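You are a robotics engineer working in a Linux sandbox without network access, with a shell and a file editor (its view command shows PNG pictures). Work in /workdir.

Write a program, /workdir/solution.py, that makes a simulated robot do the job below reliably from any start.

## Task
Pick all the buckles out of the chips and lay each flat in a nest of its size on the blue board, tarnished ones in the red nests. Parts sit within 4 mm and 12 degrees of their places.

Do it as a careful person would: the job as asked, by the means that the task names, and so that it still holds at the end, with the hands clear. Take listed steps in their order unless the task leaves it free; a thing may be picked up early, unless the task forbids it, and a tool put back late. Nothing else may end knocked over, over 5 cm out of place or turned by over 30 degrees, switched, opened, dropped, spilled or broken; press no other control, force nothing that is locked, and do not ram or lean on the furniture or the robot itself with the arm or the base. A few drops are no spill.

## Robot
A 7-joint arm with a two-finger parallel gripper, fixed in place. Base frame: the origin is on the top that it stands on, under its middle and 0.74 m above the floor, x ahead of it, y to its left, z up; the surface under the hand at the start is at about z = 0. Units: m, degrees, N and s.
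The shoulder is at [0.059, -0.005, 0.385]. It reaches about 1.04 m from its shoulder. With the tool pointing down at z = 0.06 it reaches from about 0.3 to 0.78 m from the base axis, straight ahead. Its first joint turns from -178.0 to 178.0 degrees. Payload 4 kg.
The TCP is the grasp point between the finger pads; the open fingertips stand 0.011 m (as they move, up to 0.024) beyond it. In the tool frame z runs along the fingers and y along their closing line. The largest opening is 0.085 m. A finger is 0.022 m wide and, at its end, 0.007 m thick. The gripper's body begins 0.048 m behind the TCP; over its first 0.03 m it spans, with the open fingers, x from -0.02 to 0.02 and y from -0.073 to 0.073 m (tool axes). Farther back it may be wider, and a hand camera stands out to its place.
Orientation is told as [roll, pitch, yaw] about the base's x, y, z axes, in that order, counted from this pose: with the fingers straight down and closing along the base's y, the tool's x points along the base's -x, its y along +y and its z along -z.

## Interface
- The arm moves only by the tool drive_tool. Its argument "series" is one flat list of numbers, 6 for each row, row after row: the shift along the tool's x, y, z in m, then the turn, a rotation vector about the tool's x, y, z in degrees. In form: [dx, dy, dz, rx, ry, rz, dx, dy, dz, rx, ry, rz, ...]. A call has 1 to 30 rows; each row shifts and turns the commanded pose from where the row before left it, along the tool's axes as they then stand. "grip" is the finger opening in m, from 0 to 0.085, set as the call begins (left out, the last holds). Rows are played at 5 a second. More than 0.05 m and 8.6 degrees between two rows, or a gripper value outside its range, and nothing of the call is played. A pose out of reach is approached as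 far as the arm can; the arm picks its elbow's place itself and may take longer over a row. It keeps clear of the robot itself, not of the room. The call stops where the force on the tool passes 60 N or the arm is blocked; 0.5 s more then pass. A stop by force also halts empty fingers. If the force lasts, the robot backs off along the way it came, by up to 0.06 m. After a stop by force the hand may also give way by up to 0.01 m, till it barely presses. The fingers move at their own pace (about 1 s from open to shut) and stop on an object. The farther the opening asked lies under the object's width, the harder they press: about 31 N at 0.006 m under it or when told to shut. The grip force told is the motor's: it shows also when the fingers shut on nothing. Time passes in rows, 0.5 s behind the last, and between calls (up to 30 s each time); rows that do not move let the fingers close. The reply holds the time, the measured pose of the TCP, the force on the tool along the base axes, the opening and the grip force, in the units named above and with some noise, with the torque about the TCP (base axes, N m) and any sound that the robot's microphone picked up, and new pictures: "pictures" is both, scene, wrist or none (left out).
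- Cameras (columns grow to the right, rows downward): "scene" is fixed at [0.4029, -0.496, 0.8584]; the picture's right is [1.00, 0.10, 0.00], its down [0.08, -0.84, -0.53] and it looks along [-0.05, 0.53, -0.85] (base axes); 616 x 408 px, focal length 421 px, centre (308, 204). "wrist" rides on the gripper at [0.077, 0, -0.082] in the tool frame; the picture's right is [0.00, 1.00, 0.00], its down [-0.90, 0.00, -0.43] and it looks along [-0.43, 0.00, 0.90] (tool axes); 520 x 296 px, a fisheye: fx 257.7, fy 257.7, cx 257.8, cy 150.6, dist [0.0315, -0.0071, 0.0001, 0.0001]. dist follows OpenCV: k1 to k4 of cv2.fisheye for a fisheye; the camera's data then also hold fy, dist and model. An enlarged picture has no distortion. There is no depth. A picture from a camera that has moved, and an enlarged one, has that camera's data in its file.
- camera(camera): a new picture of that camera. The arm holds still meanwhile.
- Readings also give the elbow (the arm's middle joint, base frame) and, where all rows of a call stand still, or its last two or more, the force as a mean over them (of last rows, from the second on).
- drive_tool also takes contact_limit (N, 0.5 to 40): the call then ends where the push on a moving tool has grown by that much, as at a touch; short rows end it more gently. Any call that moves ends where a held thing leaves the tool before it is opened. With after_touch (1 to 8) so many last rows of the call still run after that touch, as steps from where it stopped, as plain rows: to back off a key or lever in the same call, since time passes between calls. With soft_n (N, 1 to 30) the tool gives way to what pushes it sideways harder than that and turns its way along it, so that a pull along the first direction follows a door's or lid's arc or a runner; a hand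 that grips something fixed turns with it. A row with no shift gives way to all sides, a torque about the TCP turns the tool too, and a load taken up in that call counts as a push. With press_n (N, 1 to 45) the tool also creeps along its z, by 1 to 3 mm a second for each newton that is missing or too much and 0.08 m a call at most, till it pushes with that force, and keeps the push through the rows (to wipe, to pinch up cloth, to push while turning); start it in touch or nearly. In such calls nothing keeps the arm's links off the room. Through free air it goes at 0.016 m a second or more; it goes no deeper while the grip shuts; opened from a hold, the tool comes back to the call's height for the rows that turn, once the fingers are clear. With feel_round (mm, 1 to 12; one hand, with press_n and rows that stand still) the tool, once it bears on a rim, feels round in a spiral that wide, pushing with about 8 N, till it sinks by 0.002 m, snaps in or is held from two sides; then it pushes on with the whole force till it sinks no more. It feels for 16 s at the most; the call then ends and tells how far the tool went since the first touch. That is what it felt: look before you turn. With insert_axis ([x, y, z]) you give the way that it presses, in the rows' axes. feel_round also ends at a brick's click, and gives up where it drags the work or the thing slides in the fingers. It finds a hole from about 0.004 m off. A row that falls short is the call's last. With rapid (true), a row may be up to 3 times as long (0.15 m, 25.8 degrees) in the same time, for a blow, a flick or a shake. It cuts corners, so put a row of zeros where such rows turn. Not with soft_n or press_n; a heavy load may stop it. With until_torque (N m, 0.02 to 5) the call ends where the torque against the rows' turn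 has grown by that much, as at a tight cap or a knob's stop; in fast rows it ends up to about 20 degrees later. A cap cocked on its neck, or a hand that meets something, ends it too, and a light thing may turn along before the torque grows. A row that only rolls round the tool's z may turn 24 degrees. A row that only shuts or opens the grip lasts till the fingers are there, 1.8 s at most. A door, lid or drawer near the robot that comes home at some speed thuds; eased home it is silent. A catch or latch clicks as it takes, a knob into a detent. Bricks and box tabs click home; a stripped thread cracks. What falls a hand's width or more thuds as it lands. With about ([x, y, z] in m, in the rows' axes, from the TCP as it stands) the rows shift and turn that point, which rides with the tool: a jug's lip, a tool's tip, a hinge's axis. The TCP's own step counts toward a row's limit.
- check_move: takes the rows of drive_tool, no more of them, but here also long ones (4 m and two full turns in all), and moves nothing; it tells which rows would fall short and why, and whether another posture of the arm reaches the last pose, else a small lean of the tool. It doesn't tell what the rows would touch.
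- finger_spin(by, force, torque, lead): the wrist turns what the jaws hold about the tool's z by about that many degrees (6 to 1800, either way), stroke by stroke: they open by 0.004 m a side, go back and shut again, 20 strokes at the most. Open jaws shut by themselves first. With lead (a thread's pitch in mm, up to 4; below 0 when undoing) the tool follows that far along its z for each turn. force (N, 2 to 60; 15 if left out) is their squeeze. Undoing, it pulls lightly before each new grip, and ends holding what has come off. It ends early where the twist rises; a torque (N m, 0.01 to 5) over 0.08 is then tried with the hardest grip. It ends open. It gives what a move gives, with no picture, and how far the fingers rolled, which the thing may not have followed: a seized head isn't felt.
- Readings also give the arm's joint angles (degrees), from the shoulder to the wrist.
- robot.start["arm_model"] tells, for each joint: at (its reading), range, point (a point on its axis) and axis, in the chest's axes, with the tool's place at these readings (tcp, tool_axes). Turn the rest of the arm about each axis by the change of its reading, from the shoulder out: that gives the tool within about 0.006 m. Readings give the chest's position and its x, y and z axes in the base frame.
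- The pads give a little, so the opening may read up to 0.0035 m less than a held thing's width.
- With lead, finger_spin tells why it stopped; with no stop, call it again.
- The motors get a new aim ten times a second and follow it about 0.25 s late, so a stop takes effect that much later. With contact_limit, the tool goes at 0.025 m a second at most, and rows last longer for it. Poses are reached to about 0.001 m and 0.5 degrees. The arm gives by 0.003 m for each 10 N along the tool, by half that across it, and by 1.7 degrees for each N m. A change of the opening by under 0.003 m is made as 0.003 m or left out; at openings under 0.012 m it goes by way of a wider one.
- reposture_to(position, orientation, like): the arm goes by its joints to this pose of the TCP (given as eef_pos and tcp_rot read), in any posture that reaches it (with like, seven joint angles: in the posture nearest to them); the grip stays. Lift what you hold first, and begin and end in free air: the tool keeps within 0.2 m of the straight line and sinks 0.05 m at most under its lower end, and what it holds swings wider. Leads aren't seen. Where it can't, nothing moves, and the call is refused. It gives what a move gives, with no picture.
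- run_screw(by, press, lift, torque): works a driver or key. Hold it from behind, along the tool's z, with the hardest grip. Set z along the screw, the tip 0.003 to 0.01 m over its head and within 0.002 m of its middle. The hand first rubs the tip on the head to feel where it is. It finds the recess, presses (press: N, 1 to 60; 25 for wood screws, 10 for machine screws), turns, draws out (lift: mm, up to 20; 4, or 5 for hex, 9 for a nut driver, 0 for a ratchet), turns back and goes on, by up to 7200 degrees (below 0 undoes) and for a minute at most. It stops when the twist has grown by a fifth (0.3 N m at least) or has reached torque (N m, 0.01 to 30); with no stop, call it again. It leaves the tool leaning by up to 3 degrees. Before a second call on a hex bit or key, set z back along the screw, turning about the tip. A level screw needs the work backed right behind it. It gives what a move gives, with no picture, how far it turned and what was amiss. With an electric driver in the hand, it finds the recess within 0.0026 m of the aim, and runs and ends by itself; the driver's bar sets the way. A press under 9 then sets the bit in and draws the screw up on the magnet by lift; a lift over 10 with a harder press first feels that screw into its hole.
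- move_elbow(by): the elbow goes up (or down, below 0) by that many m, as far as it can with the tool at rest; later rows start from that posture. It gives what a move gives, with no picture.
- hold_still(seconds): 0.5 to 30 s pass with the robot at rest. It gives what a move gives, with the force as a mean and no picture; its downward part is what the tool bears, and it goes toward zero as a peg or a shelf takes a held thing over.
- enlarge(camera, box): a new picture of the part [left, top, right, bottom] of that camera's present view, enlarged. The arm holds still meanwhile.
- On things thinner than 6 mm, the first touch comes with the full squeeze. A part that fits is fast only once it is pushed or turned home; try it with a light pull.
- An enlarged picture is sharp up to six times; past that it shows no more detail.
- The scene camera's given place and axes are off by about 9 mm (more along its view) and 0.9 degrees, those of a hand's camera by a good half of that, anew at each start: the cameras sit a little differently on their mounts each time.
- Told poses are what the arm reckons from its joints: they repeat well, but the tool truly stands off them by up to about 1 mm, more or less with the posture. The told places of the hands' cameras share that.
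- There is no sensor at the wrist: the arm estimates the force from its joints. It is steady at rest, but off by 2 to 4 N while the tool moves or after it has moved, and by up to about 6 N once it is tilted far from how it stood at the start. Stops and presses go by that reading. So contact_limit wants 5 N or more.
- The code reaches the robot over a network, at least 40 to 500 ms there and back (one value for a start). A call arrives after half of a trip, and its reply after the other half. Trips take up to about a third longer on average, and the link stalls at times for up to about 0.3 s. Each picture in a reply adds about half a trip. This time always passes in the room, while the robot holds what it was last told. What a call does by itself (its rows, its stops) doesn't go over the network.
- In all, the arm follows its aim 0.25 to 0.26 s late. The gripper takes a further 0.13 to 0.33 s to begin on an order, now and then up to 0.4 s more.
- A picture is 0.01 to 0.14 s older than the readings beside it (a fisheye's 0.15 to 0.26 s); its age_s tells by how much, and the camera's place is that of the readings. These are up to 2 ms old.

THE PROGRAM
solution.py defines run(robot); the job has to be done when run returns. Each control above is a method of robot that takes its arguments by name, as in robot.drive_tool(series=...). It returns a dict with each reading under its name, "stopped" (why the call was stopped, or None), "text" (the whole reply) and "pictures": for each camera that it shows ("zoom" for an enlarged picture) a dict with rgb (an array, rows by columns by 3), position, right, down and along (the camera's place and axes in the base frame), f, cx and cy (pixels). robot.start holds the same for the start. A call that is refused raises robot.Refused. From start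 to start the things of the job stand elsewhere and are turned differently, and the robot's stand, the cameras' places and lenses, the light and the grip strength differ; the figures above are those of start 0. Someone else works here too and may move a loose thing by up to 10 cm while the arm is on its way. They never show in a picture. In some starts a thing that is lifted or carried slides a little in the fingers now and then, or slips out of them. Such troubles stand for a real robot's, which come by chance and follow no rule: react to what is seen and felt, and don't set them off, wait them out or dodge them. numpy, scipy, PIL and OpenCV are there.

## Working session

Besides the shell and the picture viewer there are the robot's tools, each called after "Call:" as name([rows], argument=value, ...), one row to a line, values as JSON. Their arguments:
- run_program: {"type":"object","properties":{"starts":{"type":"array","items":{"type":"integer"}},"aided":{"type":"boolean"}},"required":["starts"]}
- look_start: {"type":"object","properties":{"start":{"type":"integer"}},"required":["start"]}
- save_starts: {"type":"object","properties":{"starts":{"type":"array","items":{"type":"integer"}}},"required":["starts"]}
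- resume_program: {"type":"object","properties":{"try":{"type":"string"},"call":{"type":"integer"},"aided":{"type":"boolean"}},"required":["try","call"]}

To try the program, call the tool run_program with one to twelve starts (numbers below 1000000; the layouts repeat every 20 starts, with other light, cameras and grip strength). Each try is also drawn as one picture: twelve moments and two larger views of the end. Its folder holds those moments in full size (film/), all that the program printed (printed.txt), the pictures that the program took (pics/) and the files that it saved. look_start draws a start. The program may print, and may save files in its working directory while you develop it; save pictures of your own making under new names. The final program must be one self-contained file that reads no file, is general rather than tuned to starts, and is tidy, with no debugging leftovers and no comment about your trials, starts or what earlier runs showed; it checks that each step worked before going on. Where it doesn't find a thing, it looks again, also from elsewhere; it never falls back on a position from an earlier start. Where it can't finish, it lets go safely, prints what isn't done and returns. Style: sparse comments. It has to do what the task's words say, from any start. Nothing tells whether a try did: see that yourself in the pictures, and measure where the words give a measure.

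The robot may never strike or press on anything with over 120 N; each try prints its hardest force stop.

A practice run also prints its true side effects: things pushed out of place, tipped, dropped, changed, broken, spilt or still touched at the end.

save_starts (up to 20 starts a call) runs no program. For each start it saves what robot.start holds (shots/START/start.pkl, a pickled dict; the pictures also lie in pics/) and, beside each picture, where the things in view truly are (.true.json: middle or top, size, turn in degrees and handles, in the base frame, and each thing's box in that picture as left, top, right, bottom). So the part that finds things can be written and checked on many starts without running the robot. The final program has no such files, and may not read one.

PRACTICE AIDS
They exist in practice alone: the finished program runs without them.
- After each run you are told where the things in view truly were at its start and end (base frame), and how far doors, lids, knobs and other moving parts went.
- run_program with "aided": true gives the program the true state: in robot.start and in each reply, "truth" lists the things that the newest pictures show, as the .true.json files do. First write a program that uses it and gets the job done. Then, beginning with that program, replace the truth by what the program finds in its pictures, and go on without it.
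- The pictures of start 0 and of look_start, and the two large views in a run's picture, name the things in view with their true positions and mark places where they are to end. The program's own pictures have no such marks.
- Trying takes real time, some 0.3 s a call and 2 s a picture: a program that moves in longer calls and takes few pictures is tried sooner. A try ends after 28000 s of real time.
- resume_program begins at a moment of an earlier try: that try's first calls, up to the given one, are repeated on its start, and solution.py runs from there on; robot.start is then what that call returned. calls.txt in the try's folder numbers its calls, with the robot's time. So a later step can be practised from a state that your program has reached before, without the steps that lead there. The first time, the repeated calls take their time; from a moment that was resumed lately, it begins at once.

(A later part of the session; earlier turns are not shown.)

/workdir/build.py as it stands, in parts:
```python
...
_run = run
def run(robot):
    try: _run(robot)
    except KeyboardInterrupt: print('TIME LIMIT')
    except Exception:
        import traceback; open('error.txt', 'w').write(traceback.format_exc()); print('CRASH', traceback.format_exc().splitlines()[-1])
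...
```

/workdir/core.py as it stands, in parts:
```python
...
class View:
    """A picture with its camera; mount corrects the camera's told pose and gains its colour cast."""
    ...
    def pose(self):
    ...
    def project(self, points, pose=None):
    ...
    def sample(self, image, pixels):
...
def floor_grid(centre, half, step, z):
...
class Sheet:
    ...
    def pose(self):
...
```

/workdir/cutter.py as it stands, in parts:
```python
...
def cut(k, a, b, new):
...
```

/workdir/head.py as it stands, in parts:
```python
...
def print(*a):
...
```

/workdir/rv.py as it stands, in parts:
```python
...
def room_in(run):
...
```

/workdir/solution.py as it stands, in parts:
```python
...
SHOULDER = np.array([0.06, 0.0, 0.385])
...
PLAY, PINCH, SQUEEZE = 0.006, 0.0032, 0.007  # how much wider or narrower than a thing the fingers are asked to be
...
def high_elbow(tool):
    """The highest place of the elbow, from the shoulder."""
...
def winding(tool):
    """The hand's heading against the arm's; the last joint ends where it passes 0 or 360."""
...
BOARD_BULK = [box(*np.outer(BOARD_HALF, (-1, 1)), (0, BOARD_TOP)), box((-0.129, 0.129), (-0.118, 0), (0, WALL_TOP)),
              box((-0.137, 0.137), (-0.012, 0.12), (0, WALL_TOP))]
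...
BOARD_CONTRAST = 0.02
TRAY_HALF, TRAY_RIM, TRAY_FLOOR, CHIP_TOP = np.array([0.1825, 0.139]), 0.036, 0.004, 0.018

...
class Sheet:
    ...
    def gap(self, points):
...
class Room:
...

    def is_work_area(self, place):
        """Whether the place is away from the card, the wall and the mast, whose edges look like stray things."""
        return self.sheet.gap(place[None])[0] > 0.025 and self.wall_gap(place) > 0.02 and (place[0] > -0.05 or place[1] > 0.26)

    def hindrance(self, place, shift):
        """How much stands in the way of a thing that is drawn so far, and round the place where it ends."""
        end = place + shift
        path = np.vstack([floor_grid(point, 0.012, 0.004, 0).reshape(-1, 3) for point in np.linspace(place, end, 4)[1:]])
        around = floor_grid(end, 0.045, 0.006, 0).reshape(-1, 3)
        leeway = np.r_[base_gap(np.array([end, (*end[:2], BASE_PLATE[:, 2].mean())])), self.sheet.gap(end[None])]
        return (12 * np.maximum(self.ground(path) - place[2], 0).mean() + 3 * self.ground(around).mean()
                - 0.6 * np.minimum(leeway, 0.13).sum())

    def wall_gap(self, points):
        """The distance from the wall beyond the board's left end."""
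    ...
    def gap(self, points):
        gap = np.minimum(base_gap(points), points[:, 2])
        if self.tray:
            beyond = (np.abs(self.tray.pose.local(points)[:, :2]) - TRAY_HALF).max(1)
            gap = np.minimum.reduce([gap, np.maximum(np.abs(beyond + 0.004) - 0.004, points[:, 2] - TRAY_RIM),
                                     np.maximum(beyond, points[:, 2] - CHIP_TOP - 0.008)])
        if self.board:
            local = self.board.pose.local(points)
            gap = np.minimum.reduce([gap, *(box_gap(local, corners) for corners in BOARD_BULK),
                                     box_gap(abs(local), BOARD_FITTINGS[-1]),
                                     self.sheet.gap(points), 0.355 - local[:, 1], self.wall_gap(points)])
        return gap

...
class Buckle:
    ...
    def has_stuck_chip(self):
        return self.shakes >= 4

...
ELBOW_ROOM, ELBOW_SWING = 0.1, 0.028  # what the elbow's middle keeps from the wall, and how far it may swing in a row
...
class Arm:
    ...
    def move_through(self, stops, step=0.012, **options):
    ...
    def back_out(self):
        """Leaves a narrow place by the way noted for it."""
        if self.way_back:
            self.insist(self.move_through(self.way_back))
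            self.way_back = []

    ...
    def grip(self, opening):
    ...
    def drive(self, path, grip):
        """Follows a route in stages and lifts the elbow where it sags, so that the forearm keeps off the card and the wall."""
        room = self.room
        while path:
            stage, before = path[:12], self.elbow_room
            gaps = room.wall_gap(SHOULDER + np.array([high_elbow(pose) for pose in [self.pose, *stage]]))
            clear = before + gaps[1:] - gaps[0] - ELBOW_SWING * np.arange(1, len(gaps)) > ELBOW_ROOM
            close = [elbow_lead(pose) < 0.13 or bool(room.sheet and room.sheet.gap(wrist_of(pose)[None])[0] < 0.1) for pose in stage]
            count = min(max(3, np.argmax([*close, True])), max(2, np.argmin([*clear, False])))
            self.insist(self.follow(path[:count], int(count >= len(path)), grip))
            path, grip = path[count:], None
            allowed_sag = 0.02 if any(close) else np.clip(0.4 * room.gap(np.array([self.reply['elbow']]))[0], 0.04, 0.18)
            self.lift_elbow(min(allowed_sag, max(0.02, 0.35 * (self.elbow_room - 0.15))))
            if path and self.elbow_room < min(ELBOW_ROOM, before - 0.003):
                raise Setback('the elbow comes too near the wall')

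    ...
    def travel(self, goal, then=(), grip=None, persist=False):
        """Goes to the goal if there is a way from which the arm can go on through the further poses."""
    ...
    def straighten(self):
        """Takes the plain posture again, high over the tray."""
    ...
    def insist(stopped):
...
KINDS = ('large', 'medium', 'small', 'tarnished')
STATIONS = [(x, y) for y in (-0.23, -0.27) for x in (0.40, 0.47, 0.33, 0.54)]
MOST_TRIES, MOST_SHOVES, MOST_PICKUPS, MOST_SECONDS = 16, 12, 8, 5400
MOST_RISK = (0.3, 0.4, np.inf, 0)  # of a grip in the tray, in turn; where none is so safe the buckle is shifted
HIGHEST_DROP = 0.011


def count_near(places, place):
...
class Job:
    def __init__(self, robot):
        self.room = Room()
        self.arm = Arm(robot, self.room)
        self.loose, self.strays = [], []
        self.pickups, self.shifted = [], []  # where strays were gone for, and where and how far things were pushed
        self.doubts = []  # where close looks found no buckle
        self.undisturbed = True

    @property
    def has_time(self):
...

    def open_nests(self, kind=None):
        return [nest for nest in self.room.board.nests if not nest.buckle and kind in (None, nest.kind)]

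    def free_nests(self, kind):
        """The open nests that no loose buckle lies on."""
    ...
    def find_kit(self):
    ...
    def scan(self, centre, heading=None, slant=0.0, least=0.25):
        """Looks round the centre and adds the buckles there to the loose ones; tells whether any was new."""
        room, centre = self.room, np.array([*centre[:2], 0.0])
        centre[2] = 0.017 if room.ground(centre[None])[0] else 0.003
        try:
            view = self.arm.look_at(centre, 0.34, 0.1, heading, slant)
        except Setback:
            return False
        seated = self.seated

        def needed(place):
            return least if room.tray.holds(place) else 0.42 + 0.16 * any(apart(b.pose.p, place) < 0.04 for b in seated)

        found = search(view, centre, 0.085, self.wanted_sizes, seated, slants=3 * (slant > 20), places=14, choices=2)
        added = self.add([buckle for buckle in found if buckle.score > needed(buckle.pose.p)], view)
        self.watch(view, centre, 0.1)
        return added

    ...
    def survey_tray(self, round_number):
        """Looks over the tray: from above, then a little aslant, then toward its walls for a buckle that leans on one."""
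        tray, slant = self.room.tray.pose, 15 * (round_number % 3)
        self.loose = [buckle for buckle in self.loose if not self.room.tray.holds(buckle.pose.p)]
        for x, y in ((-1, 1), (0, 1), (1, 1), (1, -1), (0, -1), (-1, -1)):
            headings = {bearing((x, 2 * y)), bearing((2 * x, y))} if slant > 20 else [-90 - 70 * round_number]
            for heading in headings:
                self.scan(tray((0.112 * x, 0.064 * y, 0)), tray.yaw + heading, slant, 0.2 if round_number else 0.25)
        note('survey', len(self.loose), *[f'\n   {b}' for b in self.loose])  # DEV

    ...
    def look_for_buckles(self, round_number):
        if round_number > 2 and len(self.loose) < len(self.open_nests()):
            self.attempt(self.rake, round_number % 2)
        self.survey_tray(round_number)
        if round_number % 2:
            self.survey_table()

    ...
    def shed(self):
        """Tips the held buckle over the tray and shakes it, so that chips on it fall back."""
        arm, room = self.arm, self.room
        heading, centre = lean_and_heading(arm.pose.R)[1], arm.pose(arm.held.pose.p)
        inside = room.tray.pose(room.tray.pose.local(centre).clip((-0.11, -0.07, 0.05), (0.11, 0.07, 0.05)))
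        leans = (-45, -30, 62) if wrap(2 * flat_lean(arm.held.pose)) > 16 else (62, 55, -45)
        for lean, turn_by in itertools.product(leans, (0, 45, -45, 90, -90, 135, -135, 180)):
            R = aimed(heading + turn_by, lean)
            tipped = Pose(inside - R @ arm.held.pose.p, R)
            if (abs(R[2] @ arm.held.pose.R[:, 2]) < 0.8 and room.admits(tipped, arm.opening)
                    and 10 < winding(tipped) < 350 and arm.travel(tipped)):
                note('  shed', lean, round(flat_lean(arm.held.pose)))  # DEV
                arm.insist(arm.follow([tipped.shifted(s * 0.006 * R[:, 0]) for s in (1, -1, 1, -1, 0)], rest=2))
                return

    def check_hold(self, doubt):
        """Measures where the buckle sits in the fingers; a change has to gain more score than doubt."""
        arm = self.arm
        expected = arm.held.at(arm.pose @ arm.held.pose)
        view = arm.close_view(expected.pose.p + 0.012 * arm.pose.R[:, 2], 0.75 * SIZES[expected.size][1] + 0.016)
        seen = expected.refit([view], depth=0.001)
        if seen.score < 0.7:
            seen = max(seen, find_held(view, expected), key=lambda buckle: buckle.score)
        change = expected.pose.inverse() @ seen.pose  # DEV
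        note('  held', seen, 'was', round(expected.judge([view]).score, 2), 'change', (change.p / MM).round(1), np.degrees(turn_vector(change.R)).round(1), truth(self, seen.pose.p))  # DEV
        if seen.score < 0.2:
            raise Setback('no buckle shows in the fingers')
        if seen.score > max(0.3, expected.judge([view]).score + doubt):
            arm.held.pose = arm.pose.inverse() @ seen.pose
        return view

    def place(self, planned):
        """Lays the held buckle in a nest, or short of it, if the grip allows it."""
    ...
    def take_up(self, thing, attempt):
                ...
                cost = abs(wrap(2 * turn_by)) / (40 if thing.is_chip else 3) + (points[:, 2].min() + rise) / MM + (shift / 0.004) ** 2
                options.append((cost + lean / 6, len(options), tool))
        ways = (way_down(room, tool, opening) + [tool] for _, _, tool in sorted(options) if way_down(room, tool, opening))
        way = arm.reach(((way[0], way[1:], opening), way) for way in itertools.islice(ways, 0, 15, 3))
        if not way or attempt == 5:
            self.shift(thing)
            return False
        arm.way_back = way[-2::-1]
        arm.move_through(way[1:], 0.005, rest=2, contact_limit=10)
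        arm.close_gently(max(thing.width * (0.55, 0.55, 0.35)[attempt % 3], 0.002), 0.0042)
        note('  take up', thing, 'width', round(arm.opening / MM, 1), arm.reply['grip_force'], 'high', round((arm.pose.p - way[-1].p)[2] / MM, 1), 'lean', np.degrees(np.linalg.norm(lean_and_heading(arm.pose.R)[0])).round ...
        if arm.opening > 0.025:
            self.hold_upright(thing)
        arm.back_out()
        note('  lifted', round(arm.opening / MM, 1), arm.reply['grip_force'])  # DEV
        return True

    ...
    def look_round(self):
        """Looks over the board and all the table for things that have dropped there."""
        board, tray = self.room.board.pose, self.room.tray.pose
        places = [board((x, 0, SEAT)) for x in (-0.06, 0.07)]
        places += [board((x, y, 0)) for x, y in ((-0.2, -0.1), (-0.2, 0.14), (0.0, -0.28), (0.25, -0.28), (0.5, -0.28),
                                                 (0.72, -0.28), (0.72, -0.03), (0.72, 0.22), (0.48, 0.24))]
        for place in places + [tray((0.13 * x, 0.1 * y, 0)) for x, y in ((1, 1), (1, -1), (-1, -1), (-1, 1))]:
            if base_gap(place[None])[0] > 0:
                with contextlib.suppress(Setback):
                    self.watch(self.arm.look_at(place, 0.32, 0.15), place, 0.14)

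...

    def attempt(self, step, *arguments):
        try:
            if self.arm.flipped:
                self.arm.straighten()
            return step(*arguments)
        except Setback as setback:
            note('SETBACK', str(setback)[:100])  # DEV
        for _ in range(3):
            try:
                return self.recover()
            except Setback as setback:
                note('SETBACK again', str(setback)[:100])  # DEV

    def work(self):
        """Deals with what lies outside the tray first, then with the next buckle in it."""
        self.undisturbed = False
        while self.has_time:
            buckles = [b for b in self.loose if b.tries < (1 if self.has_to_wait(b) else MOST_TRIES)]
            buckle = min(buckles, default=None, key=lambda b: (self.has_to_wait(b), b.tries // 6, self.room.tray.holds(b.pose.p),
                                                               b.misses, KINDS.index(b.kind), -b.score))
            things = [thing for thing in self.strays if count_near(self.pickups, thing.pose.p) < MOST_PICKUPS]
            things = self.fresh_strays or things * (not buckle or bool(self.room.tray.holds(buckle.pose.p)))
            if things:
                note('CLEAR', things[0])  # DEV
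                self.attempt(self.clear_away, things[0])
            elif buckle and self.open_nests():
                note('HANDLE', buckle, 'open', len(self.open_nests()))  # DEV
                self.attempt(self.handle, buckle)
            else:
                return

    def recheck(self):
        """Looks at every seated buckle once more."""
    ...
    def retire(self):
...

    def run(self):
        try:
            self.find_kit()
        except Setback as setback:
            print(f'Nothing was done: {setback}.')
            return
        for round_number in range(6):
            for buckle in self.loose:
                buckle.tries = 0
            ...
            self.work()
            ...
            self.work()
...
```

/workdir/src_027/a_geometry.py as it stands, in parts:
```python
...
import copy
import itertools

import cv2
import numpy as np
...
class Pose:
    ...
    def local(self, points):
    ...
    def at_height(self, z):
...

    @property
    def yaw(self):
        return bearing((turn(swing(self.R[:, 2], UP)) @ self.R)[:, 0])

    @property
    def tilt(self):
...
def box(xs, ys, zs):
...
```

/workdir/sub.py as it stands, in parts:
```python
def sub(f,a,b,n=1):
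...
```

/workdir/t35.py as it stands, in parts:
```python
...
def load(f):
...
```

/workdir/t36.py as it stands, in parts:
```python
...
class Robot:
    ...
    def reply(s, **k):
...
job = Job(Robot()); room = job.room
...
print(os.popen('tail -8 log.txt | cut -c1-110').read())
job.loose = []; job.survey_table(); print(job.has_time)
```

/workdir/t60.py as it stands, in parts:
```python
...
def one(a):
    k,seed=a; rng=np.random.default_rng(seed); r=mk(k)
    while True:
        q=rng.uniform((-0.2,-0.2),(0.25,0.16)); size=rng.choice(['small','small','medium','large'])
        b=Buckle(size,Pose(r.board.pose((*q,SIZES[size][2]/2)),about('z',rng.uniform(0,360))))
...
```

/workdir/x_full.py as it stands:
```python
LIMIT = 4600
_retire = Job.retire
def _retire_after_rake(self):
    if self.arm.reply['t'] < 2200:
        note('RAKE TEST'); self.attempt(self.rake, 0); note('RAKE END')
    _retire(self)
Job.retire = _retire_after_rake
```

View /workdir/runs/027_start317/film.png

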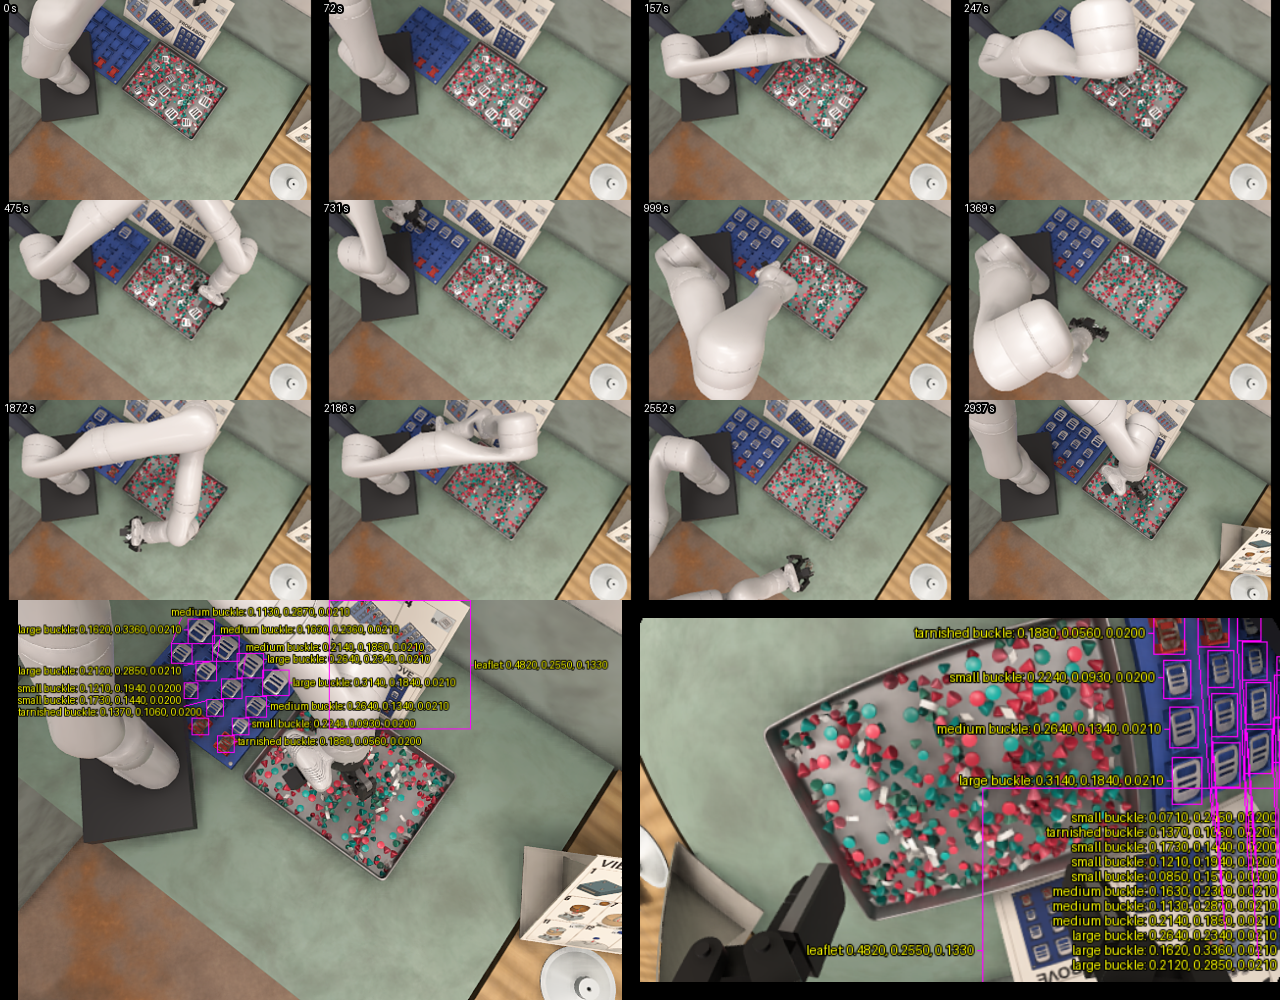

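```bash
cd /workdir; cat > t78.py <<'EOF'
from rv import *
ims=[]
for run in ('027_start317','027_start316','027_start315','027_start313'):
    r,mount,L=room_in(run)
    s=pickle.load(open(f'shots/{int(run[-3:])%20}/start.pkl','rb'))
    g=floor_grid((0.75,0.0),0.45,0.003,0); P=r.board.pose(g.reshape(-1,3)).reshape(g.shape)
    v=View(s['pictures']['scene']); im=np.clip(v.sample(v.rgb,v.project(P)),0,255).astype(np.uint8)[::-1,:,::-1].copy()
    for x in (0.7,0.8,0.9): c=int((x-0.3)/0.003); cv2.line(im,(c,0),(c,300),(0,255,255),1)
    cv2.line(im,(0,150),(300,150),(0,255,255),1); ims.append(im)
cv2.imwrite('v/a.png',np.hstack(ims))
EOF
python3 t78.py; grep -B4 -A1 "force on the tool passed" runs/027_start318/log.txt | cut -c1-190; python3 t74.py 027_start317 027_start321 027_start318 | cut -c1-150; for s in 312 316 320 323; do echo == $s; python3 hs.py 027_start$s 3700 5000 | cut -c1-110 | tail -9; done
```

```text
2288     at [ 0.3408 -0.0819  0.0582] [0.2, -0.2, -120.1] h 256 q [-26  46 -13 136  98  10 -21] F [0.1, 0.5, 10.4] w 0.0131 0.1 e [0. 0. 0.]  
2290     at [ 0.3405 -0.0818  0.0581] [0.0, 0.1, -120.0] h 256 q [-26  46 -13 136  97   9 -20] F [-0.2, 0.1, 7.0] w 0.0068 0.0 e [0. 0. 0.]  
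2292     at [ 0.3411 -0.0814  0.058 ] [0.0, 0.0, -119.9] h 256 q [-26  46 -12 136  97   9 -20] F [0.8, 0.5, 6.3] w 0.0015 0.0 e [0. 0. 0.]  
2292   take up <stray [300. -82.   4.] 17x3 chip True> width 1.5 0.0 high 32.1 lean 0.0
2293     at [ 0.3354 -0.0804  0.0583] [1.5, 1.0, -119.5] h 257 q [-33  48 -21 138 110  16 -32] F [1.6, -0.4, -1.4] w 0.0021 0.0 e [0. 0. 0.] stopped in row 3: the force on the tool passed it
2293 SETBACK stopped in row 3: the force on the tool passed its limit at 60 N (the readings are from after the st
2295     at [ 0.3325 -0.0802  0.0582] [1.2, 0.4, -119.6] h 257 q [-32  48 -21 138 109  16 -31] F [-1.2, -1.8, 3.4] w 0.0015 0.1 e [0. 0. 0.] stopped in row 3: the force on the tool changed b
-- 027_start317
2828 at [-0.11 -0.03  0.1 ] lean 38 wind 2 q [104, 55, 20, 106, -12, 61, -164] gap 0.11 hi 0.17 sag 0.01 lead 0.34 
2829 at [-0.13 -0.05  0.09] lean 39 wind 2 q [109, 57, 23, 106, -17, 61, -159] gap 0.09 hi 0.15 sag 0.01 lead 0.34 
2832 at [-0.12 -0.06  0.06] lean 39 wind 2 q [109, 60, 22, 108, -18, 56, -159] gap 0.08 hi 0.14 sag 0.01 lead 0.36 
2838 at [-0.11 -0.07  0.05] lean 38 wind 1 q [112, 61, 25, 110, -22, 54, -156] gap 0.07 hi 0.13 sag 0.01 lead 0.36 
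2840 at [-0.11 -0.07  0.05] lean 38 wind 1 q [112, 61, 25, 110, -22, 53, -156] gap 0.07 hi 0.13 sag 0.01 lead 0.36 
2841 at [-0.11 -0.06  0.05] lean 38 wind 1 q [112, 61, 25, 110, -22, 54, -156] gap 0.07 hi 0.13 sag 0.01 lead 0.36 
-- 027_start317
2841 at [-0.11 -0.06  0.05] lean 38 wind 1 q [112, 61, 25, 110, -22, 54, -156] gap 0.07 hi 0.13 sag 0.01 lead 0.36 
2843 at [-0.11 -0.07  0.05] lean 38 wind 1 q [111, 61, 25, 110, -22, 54, -156] gap 0.07 hi 0.13 sag 0.01 lead 0.36 
2845 at [-0.11 -0.07  0.05] lean 38 wind 1 q [111, 62, 25, 110, -22, 53, -156] gap 0.07 hi 0.13 sag 0.02 lead 0.36 
2847 at [-0.11 -0.07  0.05] lean 38 wind 1 q [111, 62, 25, 110, -22, 53, -156] gap 0.07 hi 0.13 sag 0.02 lead 0.36 
2849 at [-0.13 -0.05  0.09] lean 38 wind 0 q [113, 57, 27, 107, -20, 61, -158] gap 0.08 hi 0.15 sag 0.02 lead 0.34 
2851 at [-0.13 -0.06  0.1 ] lean 28 wind 9 q [113, 48, 25, 116, -20, 49, -150] gap 0.12 hi 0.17 sag 0.01 lead 0.31 
-- 027_start321
929 at [0.24 0.03 0.07] lean 1 wind 123 q [18, 45, 17, 120, -40, 19, -18] gap 0.49 hi 0.54 sag 0.00 lead 0.29 
933 at [0.24 0.03 0.07] lean 49 wind 85 q [82, 77, 52, 128, -63, 5, -45] gap 0.11 hi 0.36 sag 0.11 lead 0.37 
   lift 0.114 to 0.092 gap 0.13
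943 at [0.23 0.04 0.06] lean 62 wind 77 q [90, 87, 47, 121, 16, 13, -136] gap 0.06 hi 0.30 sag 0.11 lead 0.40 
   lift 0.112 to 0.064 gap 0.11
951 at [0.23 0.04 0.06] lean 62 wind 77 q [84, 82, 40, 121, 46, 19, -164] gap 0.10 hi 0.30 sag 0.07 lead 0.40 
-- 027_start318
2610 at [-0.19 -0.04  0.24] lean 16 wind 308 q [124, 43, 82, 121, 131, -78, 2] gap 0.08 hi 0.29 sag 0.09 lead 0.15 
   lift 0.091 to 0.09 gap 0.08
   lift 0.09 to 0.091 gap 0.08
2613 at [-0.21 -0.03  0.24] lean 15 wind 315 q [126, 43, 78, 116, 133, -78, 6] gap 0.07 hi 0.27 sag 0.08 lead 0.16 
   lift 0.085 to 0.085 gap 0.07
   lift 0.085 to 0.085 gap 0.07
== 312
3837 survey 2
3837 tarn [600 -8 17] t6 s.73 c.00 T- G(90,-2,b3.5) 28/28 h0.3 15N shed set
3906 tarn [293 -226 2] t0 s.69 c.00 T- ok G(90,35,b2.5) 28/28 h-0.3 37N place
3955 tarn [208 107 20] t0 s.89 c.00 T-
3961 smal [449 31 20] t40 s.03 c.46 T-
4232 survey 2
4232 smal [609 -208 13] t31 s0.03 c.18 T-
4250 smal [432 31 16] t86 s.19 c.00 T-
== 316
3792 smal [302 310 11] t22 s.59 c.03 T- G(90,-22,b3.7) 28/28 h0.1 11N shed set
3877 smal [485 -3 2] t0 s.87 c.00 T- ok G(90,44,b2.3) 28/28 h-0.2 22N place
3943 smal [49 213 26] t4 s.79 c.00 T- shove
3990 smal [49 200 26] t1 s.67 c.00 T- shove
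4062 smal [48 199 26] t1 s.76 c.00 T- shove
4141 smal [49 196 26] t2 s.67 c.00 T- shove
4225 smal [49 188 25] t16 s.76 c.00 T- shove
4305 smal [49 180 24] t13 s.71 c.00 T- shove
4379 smal [120 173 20] t0 s.79 c.00 T-
== 320
4169 survey 2
4169 smal [386 -125 17] t14 s.75 c.03 T- G(270,17,b4.0) 28/28 h-0.1 18N shed set
4271 tarn [297 -247 2] t0 s.64 c.05 T- S1 unclean
4332 CLEAR [ 301 -256 4] 11x8 chip True str S2 up w2.4 0.3
4401 CLEAR [ 297 -255 4] 9x4 chip True S2 up w4.8 0.5
4445 CLEAR [ 294 -251 4] 11x10 chip True S2 up w4.0 0.6
4497 CLEAR [ 293 -222 4] 28x10 chip False S2
4515 CLEAR [ 292 -220 4] 30x14 chip False S1 up w6.4 0.5
4572 tarn [290 -227 2] t1 s.58 c.06 T- S1 unclean
== 323
3921 smal [47 179 24] t13 s.73 c.00 T- 
3997 smal [48 179 24] t13 s.63 c.00 T- 
4028 smal [48 179 24] t12 s.77 c.00 T- 
4086 smal [48 179 24] t12 s.73 c.00 T- 
4147 smal [48 179 24] t12 s.72 c.00 T- 
4205 smal [48 179 24] t12 s.72 c.00 T- 
4262 smal [47 179 24] t11 s.74 c.00 T- shove
4342 smal [52 171 22] t1 s.58 c.00 T- 
4396 smal [49 168 20] t6 s.54 c.00 T- 
```

View /workdir/v/a.png

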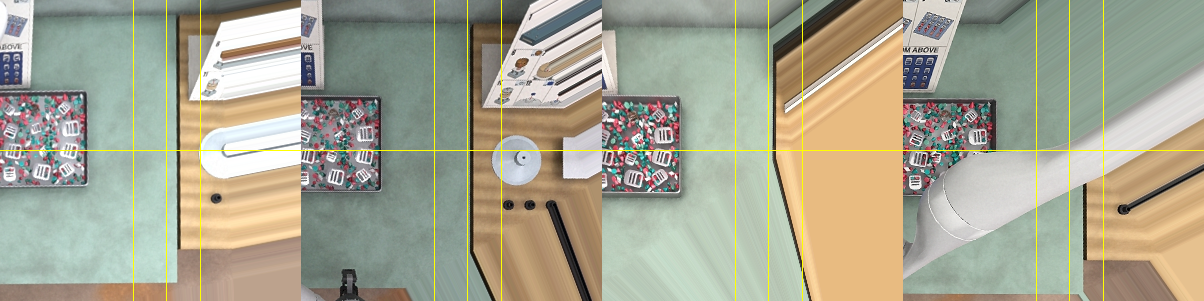

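```bash
cd /workdir; python3 t53.py 027_start320 294,-240,3 4260 4700 0.04; cp v/a.png v/b.png; python3 t53.py 027_start320 386,-125,15 4160 4260 0.035; python3 - <<'EOF'
import cv2,numpy as np
a,b=cv2.imread('/workdir/v/a.png'),cv2.imread('/workdir/v/b.png'); cv2.imwrite('/workdir/v/a.png',np.vstack([a[:300],b[:600]]))
EOF
python3 hs.py 027_start312 2300 4700 | cut -c1-120 | tail -32
```

```text
2352 tarn [414 -16 19] t74 s0.06 c.57 T-
2427 tarn [646 -44 6] t0 s.46 c.23 T- drag -14 4 0 
2487 smal [636 -43 6] t1 s.53 c.23 T- G(90,1,b3.6) 35/28 h6.4 1N 
2519 smal [637 -43 5] t1 s.32 c.26 T- drag -8 2 0 
2580 smal [629 -43 6] t0 s.52 c.26 T- G(90,1,b3.5) 34/28 h4.6 0N 
2658 smal [630 -44 6] t0 s.45 c.25 T- R(45,0,b2.7) 26/38 h4.1 1N 
2746 smal [632 -42 6] t3 s.54 c.18 T- push 0 -11 0 
2807 smal [630 -46 6] t1 s.53 c.20 T- drag 6 -6 0 
2873 smal [634 -48 6] t0 s.61 c.18 T- drag -6 6 0 
2914 smal [628 -47 6] t0 s.78 c.10 T- G(270,44,b1.2) 28/28 h0.1 13N the arm fell short
3015 smal [573 -138 18] t10 s.79 c.00 T- str G(90,-8,b4.2) 28/28 h1.3 14N shed the arm fell short LOST
3258 smal [391 -90 15] t43 s.48 c.18 T- str G(180,74,b3.4) 33/33 h0.7 11N shed set
3410 smal [468 -344 2] t0 s.87 c.00 T- ok INCH G(270,-0,b4.5) 28/28 h0.5 38N set
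3510 smal [393 -324 2] t179 s.87 c.00 T- str ok G(90,62,b2.3) 28/28 h0.1 36N set
3597 smal [333 -281 2] t0 s.89 c.00 T- ok G(90,50,b2.3) 28/28 h0.4 37N place
3682 smal [106 209 20] t0 s.78 c.00 T-
3837 survey 2
3837 tarn [600 -8 17] t6 s.73 c.00 T- G(90,-2,b3.5) 28/28 h0.3 15N shed set
3906 tarn [293 -226 2] t0 s.69 c.00 T- ok G(90,35,b2.5) 28/28 h-0.3 37N place
3955 tarn [208 107 20] t0 s.89 c.00 T-
3961 smal [449 31 20] t40 s.03 c.46 T-
4232 survey 2
4232 smal [609 -208 13] t31 s0.03 c.18 T-
4250 smal [432 31 16] t86 s.19 c.00 T-
```

View /workdir/v/a.png

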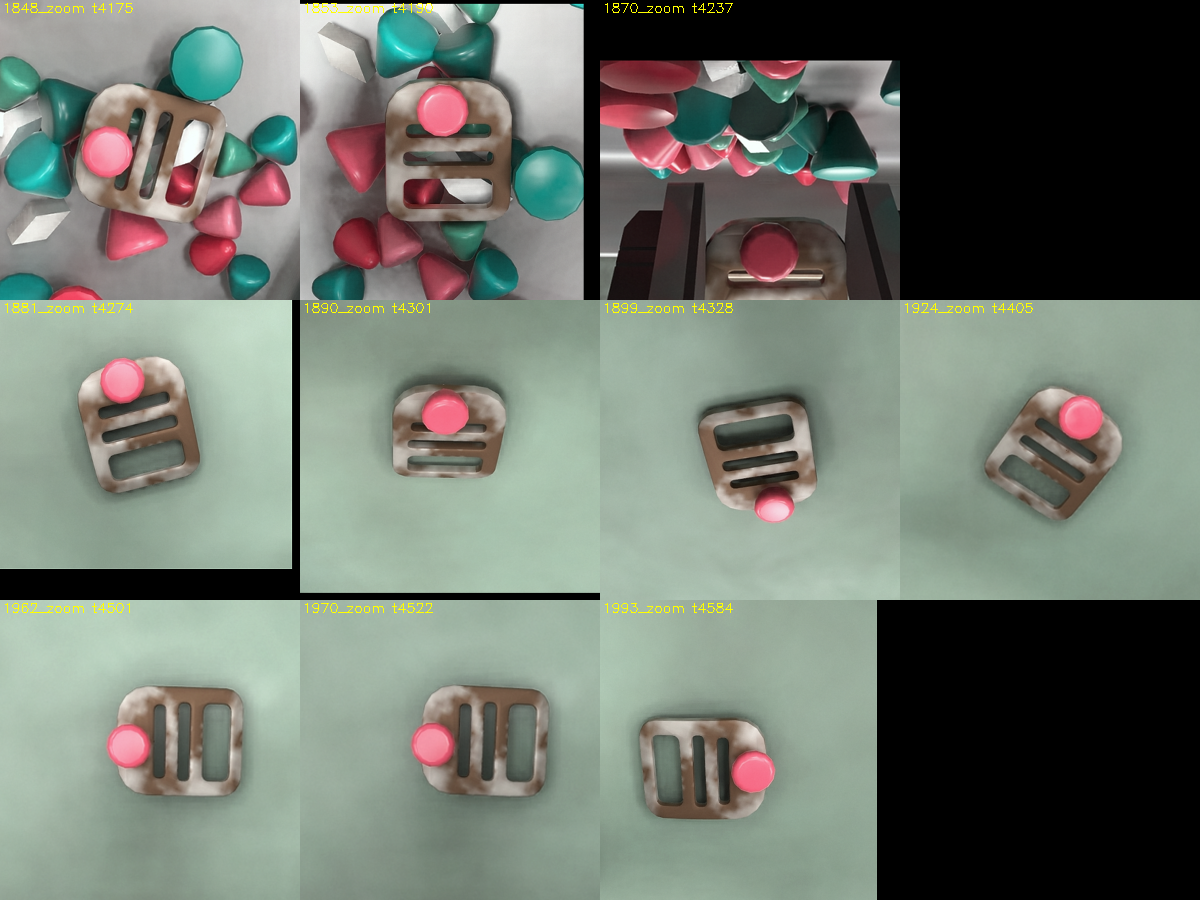

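```bash
cd /workdir; for s in 314 319 321 322; do sed -n '/RAKE TEST/,/RAKE END/p' runs/027_start$s/log.txt | awk '/stopped|short|SETBACK/{n++} / at /{m++} NR==1{a=$1} END{print m, n+0, $1-a}'; done; cat > e7.py <<'EOF'
from cutter import *
sub('e', "return self.shakes >= 4", "return self.shakes >= 2")
sub('d', '''TRAY_HALF, TRAY_RIM,''', '''SIDE_BENCH = [box((0.83, 1.3), (-0.3, 0.4), (0, 0.1)), box((0.83, 1.3), (0.08, 0.4), (0, 0.33))]  # in the board's frame
TRAY_HALF, TRAY_RIM,''')
sub('d', "for corners in BOARD_BULK),", "for corners in BOARD_BULK + SIDE_BENCH),")
cut('d', "    def is_work_area(self", "    def hindrance(self", '''    def is_work_area(self, place):
        """Whether the place is on the mat and away from the card, the walls and the mast, whose edges look like stray things."""
        x, y, _ = self.board.pose.local(place)
        return (-0.33 < x < 0.77 and -0.38 < y < 0.33 and self.sheet.gap(place[None])[0] > 0.025
                and (place[0] > -0.05 or place[1] > 0.26))

''')
sub('h', "(0.72, -0.28), (0.72, -0.03), (0.72, 0.22), (0.48, 0.24))", "(0.68, -0.28), (0.68, -0.03), (0.68, 0.2), (0.48, 0.24))")
sub('f', '''            self.insist(self.move_through(self.way_back))
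''', '''            self.insist(self.move_through([pose.at_height(max(pose.p[2], self.pose.p[2])) for pose in self.way_back]))
''')
sub('f', "if path and self.elbow_room < min(ELBOW_ROOM, before - 0.003):", "if path and self.elbow_room < min(0.8 * ELBOW_ROOM, before - 0.003):")
sub('h', '''                    and 10 < winding(tipped) < 350 and arm.travel(tipped)):''', '''                    and 10 < winding(tipped) < 350 and room.wall_gap(SHOULDER + high_elbow(tipped)) > 0.38 and arm.travel(tipped)):''')
sub('h', '''        arm.move_through(way[1:], 0.005, rest=2, contact_limit=10)
''', '''        arm.move_through(way[1:], 0.005, rest=2, contact_limit=10)
        if arm.pose.p[2] > way[-1].p[2] + 0.02:
            arm.back_out()
            return False
''')
# rounds
sub('h', '''        """Looks over the tray: from above, then a little aslant, then toward its walls for a buckle that leans on one."""
        tray, slant = self.room.tray.pose, 15 * (round_number % 3)
''', '''        """Looks over the tray: from above, a little aslant, or toward its walls for a buckle that leans on one."""
        tray, slant = self.room.tray.pose, SURVEY_SLANTS[round_number]
''')
sub('h', "HIGHEST_DROP = 0.011\n", "HIGHEST_DROP = 0.011\nSURVEY_SLANTS = (0, 15, 0, 30, 15, 30, 0, 30)\n")
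sub('h', '''        if round_number > 2 and len(self.loose) < len(self.open_nests()):
            self.attempt(self.rake, round_number % 2)
''', '''        if round_number in (2, 4, 6) and len(self.loose) < len(self.open_nests()):
            self.attempt(self.rake, round_number == 4)
''')
# time
sub('h', "16, 12, 8, 5400", "16, 12, 8, 6100")
sub('h', '''    @property
    def has_time(self):
        return self.arm.reply['t'] < MOST_SECONDS

''', '')
sub('h', "        self.undisturbed = True\n", "        self.undisturbed = True\n        self.deadline = time.monotonic() + MOST_SECONDS\n")
sub('h', '''    def open_nests(self, kind=None):''', '''    def check_time(self):
        if time.monotonic() > self.deadline:
            raise TimeoutError

    def open_nests(self, kind=None):''')
sub('h', '''        room, centre = self.room, np.array([*centre[:2], 0.0])
''', '''        self.check_time()
        room, centre = self.room, np.array([*centre[:2], 0.0])
''')
sub('h', '''    def attempt(self, step, *arguments):
''', '''    def attempt(self, step, *arguments):
        self.check_time()
''')
sub('h', "        while self.has_time:\n", "        while True:\n")
cut('h', "    def run(self):", "def run(robot):", '''    def fill_nests(self):
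        for round_number in range(len(SURVEY_SLANTS)):
            for buckle in self.loose:
                buckle.tries = 0
            if any(self.free_nests(kind) for kind in KINDS):
                self.attempt(self.look_for_buckles, round_number)
            self.work()
            if round_number % 2 or not self.open_nests():
                self.attempt(self.look_round)
                self.work()
            if not self.open_nests():
                self.recheck()
            if not self.open_nests():
                return

    def run(self):
        try:
            self.find_kit()
        except Setback as setback:
            print(f'Nothing was done: {setback}.')
            return
        try:
            self.fill_nests()
        except TimeoutError:
            print('Not done: the time ran out before the last check.')
        with contextlib.suppress(Setback):
            self.retire()
        if self.open_nests():
            print('Not done: no buckle is seated in these nests:', ', '.join(nest.kind for nest in self.open_nests()))
        if any(buckle.has_stuck_chip and buckle.covered > 0.02 for buckle in self.seated):
            print('Not done: a chip could not be shaken off a buckle.')
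        if self.strays:
            print('Not done: something may still lie beside the tray, at', *(thing.pose.p[:2].round(3) for thing in self.strays))


''')
sub('h', '''        arm = self.arm
        if arm.held:
            arm.held = None
            arm.grip(arm.opening + PLAY)
        heading''', '''        arm = self.arm
        if arm.held:
            arm.held = None
            arm.grip(arm.opening + PLAY)
        if arm.flipped:
            arm.straighten()
        heading''')
sub('a', "import itertools\n", "import itertools\nimport time\n")
EOF
python3 e7.py; head -24 src/a_geometry.py; echo "LIMIT = 9000" > x_full.py; sed -i 's/; print(job.has_time)//' t36.py; cat >> t36.py <<'EOF'
job.find_kit = lambda: None; job.deadline = time.monotonic() + 8; job.run()
EOF
python3 build.py x_full.py; timeout 200 python3 t36.py 2>&1 | tail -4 | cut -c1-140; python3 build.py final; grep -n "note(\|keep(\|truth\|DEV\|open(" solution.py | head; python3 -m pyflakes solution.py; wc -l solution.py
```

```text
36 0 209
36 0 283
36 0 340
37 0 334
"""Picks the buckles out of the chips and lays each in a nest of its size on the blue board."""
import contextlib
import copy
import itertools
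import time

import cv2
import numpy as np
from scipy import fft
from scipy.optimize import least_squares
from scipy.spatial.transform import Rotation

MM = 0.001
UP = np.array([0.0, 0.0, 1.0])
DOWN = np.diag([-1.0, 1.0, -1.0])


# ---------------------------------------------------------------- geometry

def turn(vector):
    return cv2.Rodrigues(np.asarray(vector, float))[0]


def turn_vector(R):

Not done: the time ran out before the last check.
Not done: no buckle is seated in these nests: small, small, tarnished, tarnished, small, small, small, small, medium, medium, medium, medium
Not done: something may still lie beside the tray, at [ 0.648 -0.084] [ 0.532 -0.058] [0.763 0.046] [0.845 0.081] [0.839 0.273] [0.831 0.393
717:    def is_open(self, place):
1947:            if room.is_open(buckle.pose.p) and not buckle.steep:
2437 solution.py
python3.13: No module named pyflakes
```

```bash
cd /workdir && grep -n "MOST_SECONDS" solution.py && python3 -m py_compile solution.py && wc -l solution.py
```

```text
1680:MOST_TRIES, MOST_SHOVES, MOST_PICKUPS, MOST_SECONDS = 16, 12, 8, 6100
1698:        self.deadline = time.monotonic() + MOST_SECONDSSorry: IndentationError: expected an indented block after 'except' statement on line 2357 (solution.py, line 2358)
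```

```bash
cd /workdir && sed -n 2335,2437p solution.py; cat build.py
```

```text
        arm = self.arm
        place, lost = arm.tip, arm.lost
        if lost:
            arm.held = None
        arm.way_back, way = [], arm.way_back
        if way:
            arm.move_through(way, 0.006, contact_limit=15)
        arm.lift_elbow(0.03)
        higher = arm.pose.shifted(0.03 * UP)
        if self.room.clearance(arm.pose, arm.opening) < min(self.room.clearance(higher, arm.opening), MM):
            arm.move(higher, 0.006, contact_limit=15)
        if arm.held:
            self.put_back()
        elif lost:
            self.scan_round(place)

    def attempt(self, step, *arguments):
        self.check_time()
        try:
            if self.arm.flipped:
                self.arm.straighten()
            return step(*arguments)
        except Setback as setback:
        for _ in range(3):
            try:
                return self.recover()
            except Setback as setback:

    def work(self):
        """Deals with what lies outside the tray first, then with the next buckle in it."""
        self.undisturbed = False
        while True:
            buckles = [b for b in self.loose if b.tries < (1 if self.has_to_wait(b) else MOST_TRIES)]
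            buckle = min(buckles, default=None, key=lambda b: (self.has_to_wait(b), b.tries // 6, self.room.tray.holds(b.pose.p),
                                                               b.misses, KINDS.index(b.kind), -b.score))
            things = [thing for thing in self.strays if count_near(self.pickups, thing.pose.p) < MOST_PICKUPS]
            things = self.fresh_strays or things * (not buckle or bool(self.room.tray.holds(buckle.pose.p)))
            if things:
                self.attempt(self.clear_away, things[0])
            elif buckle and self.open_nests():
                self.attempt(self.handle, buckle)
            else:
                return

    def recheck(self):
        """Looks at every seated buckle once more."""
        self.loose = [buckle for buckle in self.loose if not self.room.tray.holds(buckle.pose.p)]
        for nest in self.room.board.nests:
            buckle, nest.buckle = nest.buckle, None
            buckle.tries = 0
            self.loose.append(buckle)
            self.attempt(self.handle, buckle)
        self.work()

    def retire(self):
        arm = self.arm
        if arm.held:
            arm.held = None
            arm.grip(arm.opening + PLAY)
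        if arm.flipped:
            arm.straighten()
        heading = lean_and_heading(arm.pose.R)[1]
        if not any(arm.travel(Pose(self.room.tray.pose((0, -0.05, 0.25)), aimed(heading + turn_by)), grip=WIDE_OPEN)
                   for turn_by in (0, 90, -90)):
            arm.move(arm.pose.shifted(0.05 * UP), contact_limit=10)

    def fill_nests(self):
        for round_number in range(len(SURVEY_SLANTS)):
            for buckle in self.loose:
                buckle.tries = 0
            if any(self.free_nests(kind) for kind in KINDS):
                self.attempt(self.look_for_buckles, round_number)
            self.work()
            if round_number % 2 or not self.open_nests():
                self.attempt(self.look_round)
                self.work()
            if not self.open_nests():
                self.recheck()
            if not self.open_nests():
                return

    def run(self):
        try:
            self.find_kit()
        except Setback as setback:
            print(f'Nothing was done: {setback}.')
            return
        try:
            self.fill_nests()
        except TimeoutError:
            print('Not done: the time ran out before the last check.')
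        with contextlib.suppress(Setback):
            self.retire()
        if self.open_nests():
            print('Not done: no buckle is seated in these nests:', ', '.join(nest.kind for nest in self.open_nests()))
        if any(buckle.has_stuck_chip and buckle.covered > 0.02 for buckle in self.seated):
            print('Not done: a chip could not be shaken off a buckle.')
        if self.strays:
            print('Not done: something may still lie beside the tray, at', *(thing.pose.p[:2].round(3) for thing in self.strays))


def run(robot):
    Job(robot).run()
import sys, glob, re
DEV = '''
import time as _time
_LOG = []
def note(*a):
    if not _LOG: _LOG.extend([open('log.txt', 'w'), _time.time()])
    _LOG[0].write('%4d ' % (_time.time() - _LOG[1]) + ' '.join(str(x) for x in a) + '\\n'); _LOG[0].flush()
    if _time.time() - _LOG[1] > LIMIT: raise KeyboardInterrupt
LIMIT = 3600
def truth(job, point, nest=None):
    things = [k for k in job.arm.shot.get('truth') or [] if apart(k['centre'], point) < 0.03]
    if not things: return ''
    k = min(things, key=lambda k: np.linalg.norm(k['centre'] - point))
    if nest: return f"| TRUE {((job.room.board.pose @ nest.seat).local(k['centre']) / MM).round(1)} yaw {wrap(k['yaw'] - job.room.board.pose.yaw):.0f} tilt {k['tilt']} z {k['foot_top_z']}"
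    return f"| true {k['name'][:4]} {(np.array(k['centre']) / MM).round()} yaw {k['yaw']} tilt {k['tilt']}"
def robot_keys(arm): return set(arm.robot.start) | {'stopped', 'text', 'pictures', 'truth'}
_KEPT = []
def keep(job, tag, b, v):
    if tag == 'inspect' and len(b.guesses) < 7 and b.score > 0.5: return
    import pickle, os
    os.makedirs('views', exist_ok=True); _KEPT.append(0)
    pickle.dump(dict(tag=tag, t=int(_time.time() - _LOG[1]), size=b.size, pose=(b.pose.p, b.pose.R), guesses=[(g.p, g.R) for g in b.guesses], pic=dict(job.arm.shot['pictures']['zoom']), tool=(v.tool.p, v.tool.R), opening=v.opening, mount=v.mount.copy(), gains=job.arm.gains, truth=job.arm.shot.get('truth'), board=(job.room.board.pose.p, job.room.board.pose.R)), open('views/%03d.pkl' % len(_KEPT), 'wb'))
np.set_printoptions(suppress=True, linewidth=200, legacy='1.25')
_view_by = Arm.view_by; _LEAF = []
def _watched(self, *a, **k):
    v = _view_by(self, *a, **k)
    for t in self.shot.get('truth') or []:
        if 'buckle' not in t['name'] and (not _LEAF or np.abs(np.subtract(_LEAF[-1], [*t['centre'], t['yaw'] / 500])).max() > 0.0015):
            _LEAF.append([*t['centre'], t['yaw'] / 500]); note('LEAFLET', t['centre'], t['yaw'])
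    return v
Arm.view_by = _watched
'''
TAIL = '''
_run = run
def run(robot):
    try: _run(robot)
    except KeyboardInterrupt: print('TIME LIMIT')
    except Exception:
        import traceback; open('error.txt', 'w').write(traceback.format_exc()); print('CRASH', traceback.format_exc().splitlines()[-1])
'''
parts = sorted(glob.glob('/workdir/src/[a-y]_*.py'))
text = ''.join(open(p).read() for p in parts)
mode = sys.argv[1] if len(sys.argv) > 1 else 'dev'
if mode == 'final':
    open('/workdir/solution.py', 'w').write(''.join(l for l in text.splitlines(True) if '# DEV' not in l))
else:
    open('/workdir/core.py', 'w').write(text + '\n\ndef note(*a): print(*a)\nnp.set_printoptions(suppress=True, linewidth=200, legacy="1.25")\n')
    if mode != 'core':
        open('/workdir/solution.py', 'w').write(text + DEV + (open(mode).read() if mode != 'dev' else '') + TAIL)
```

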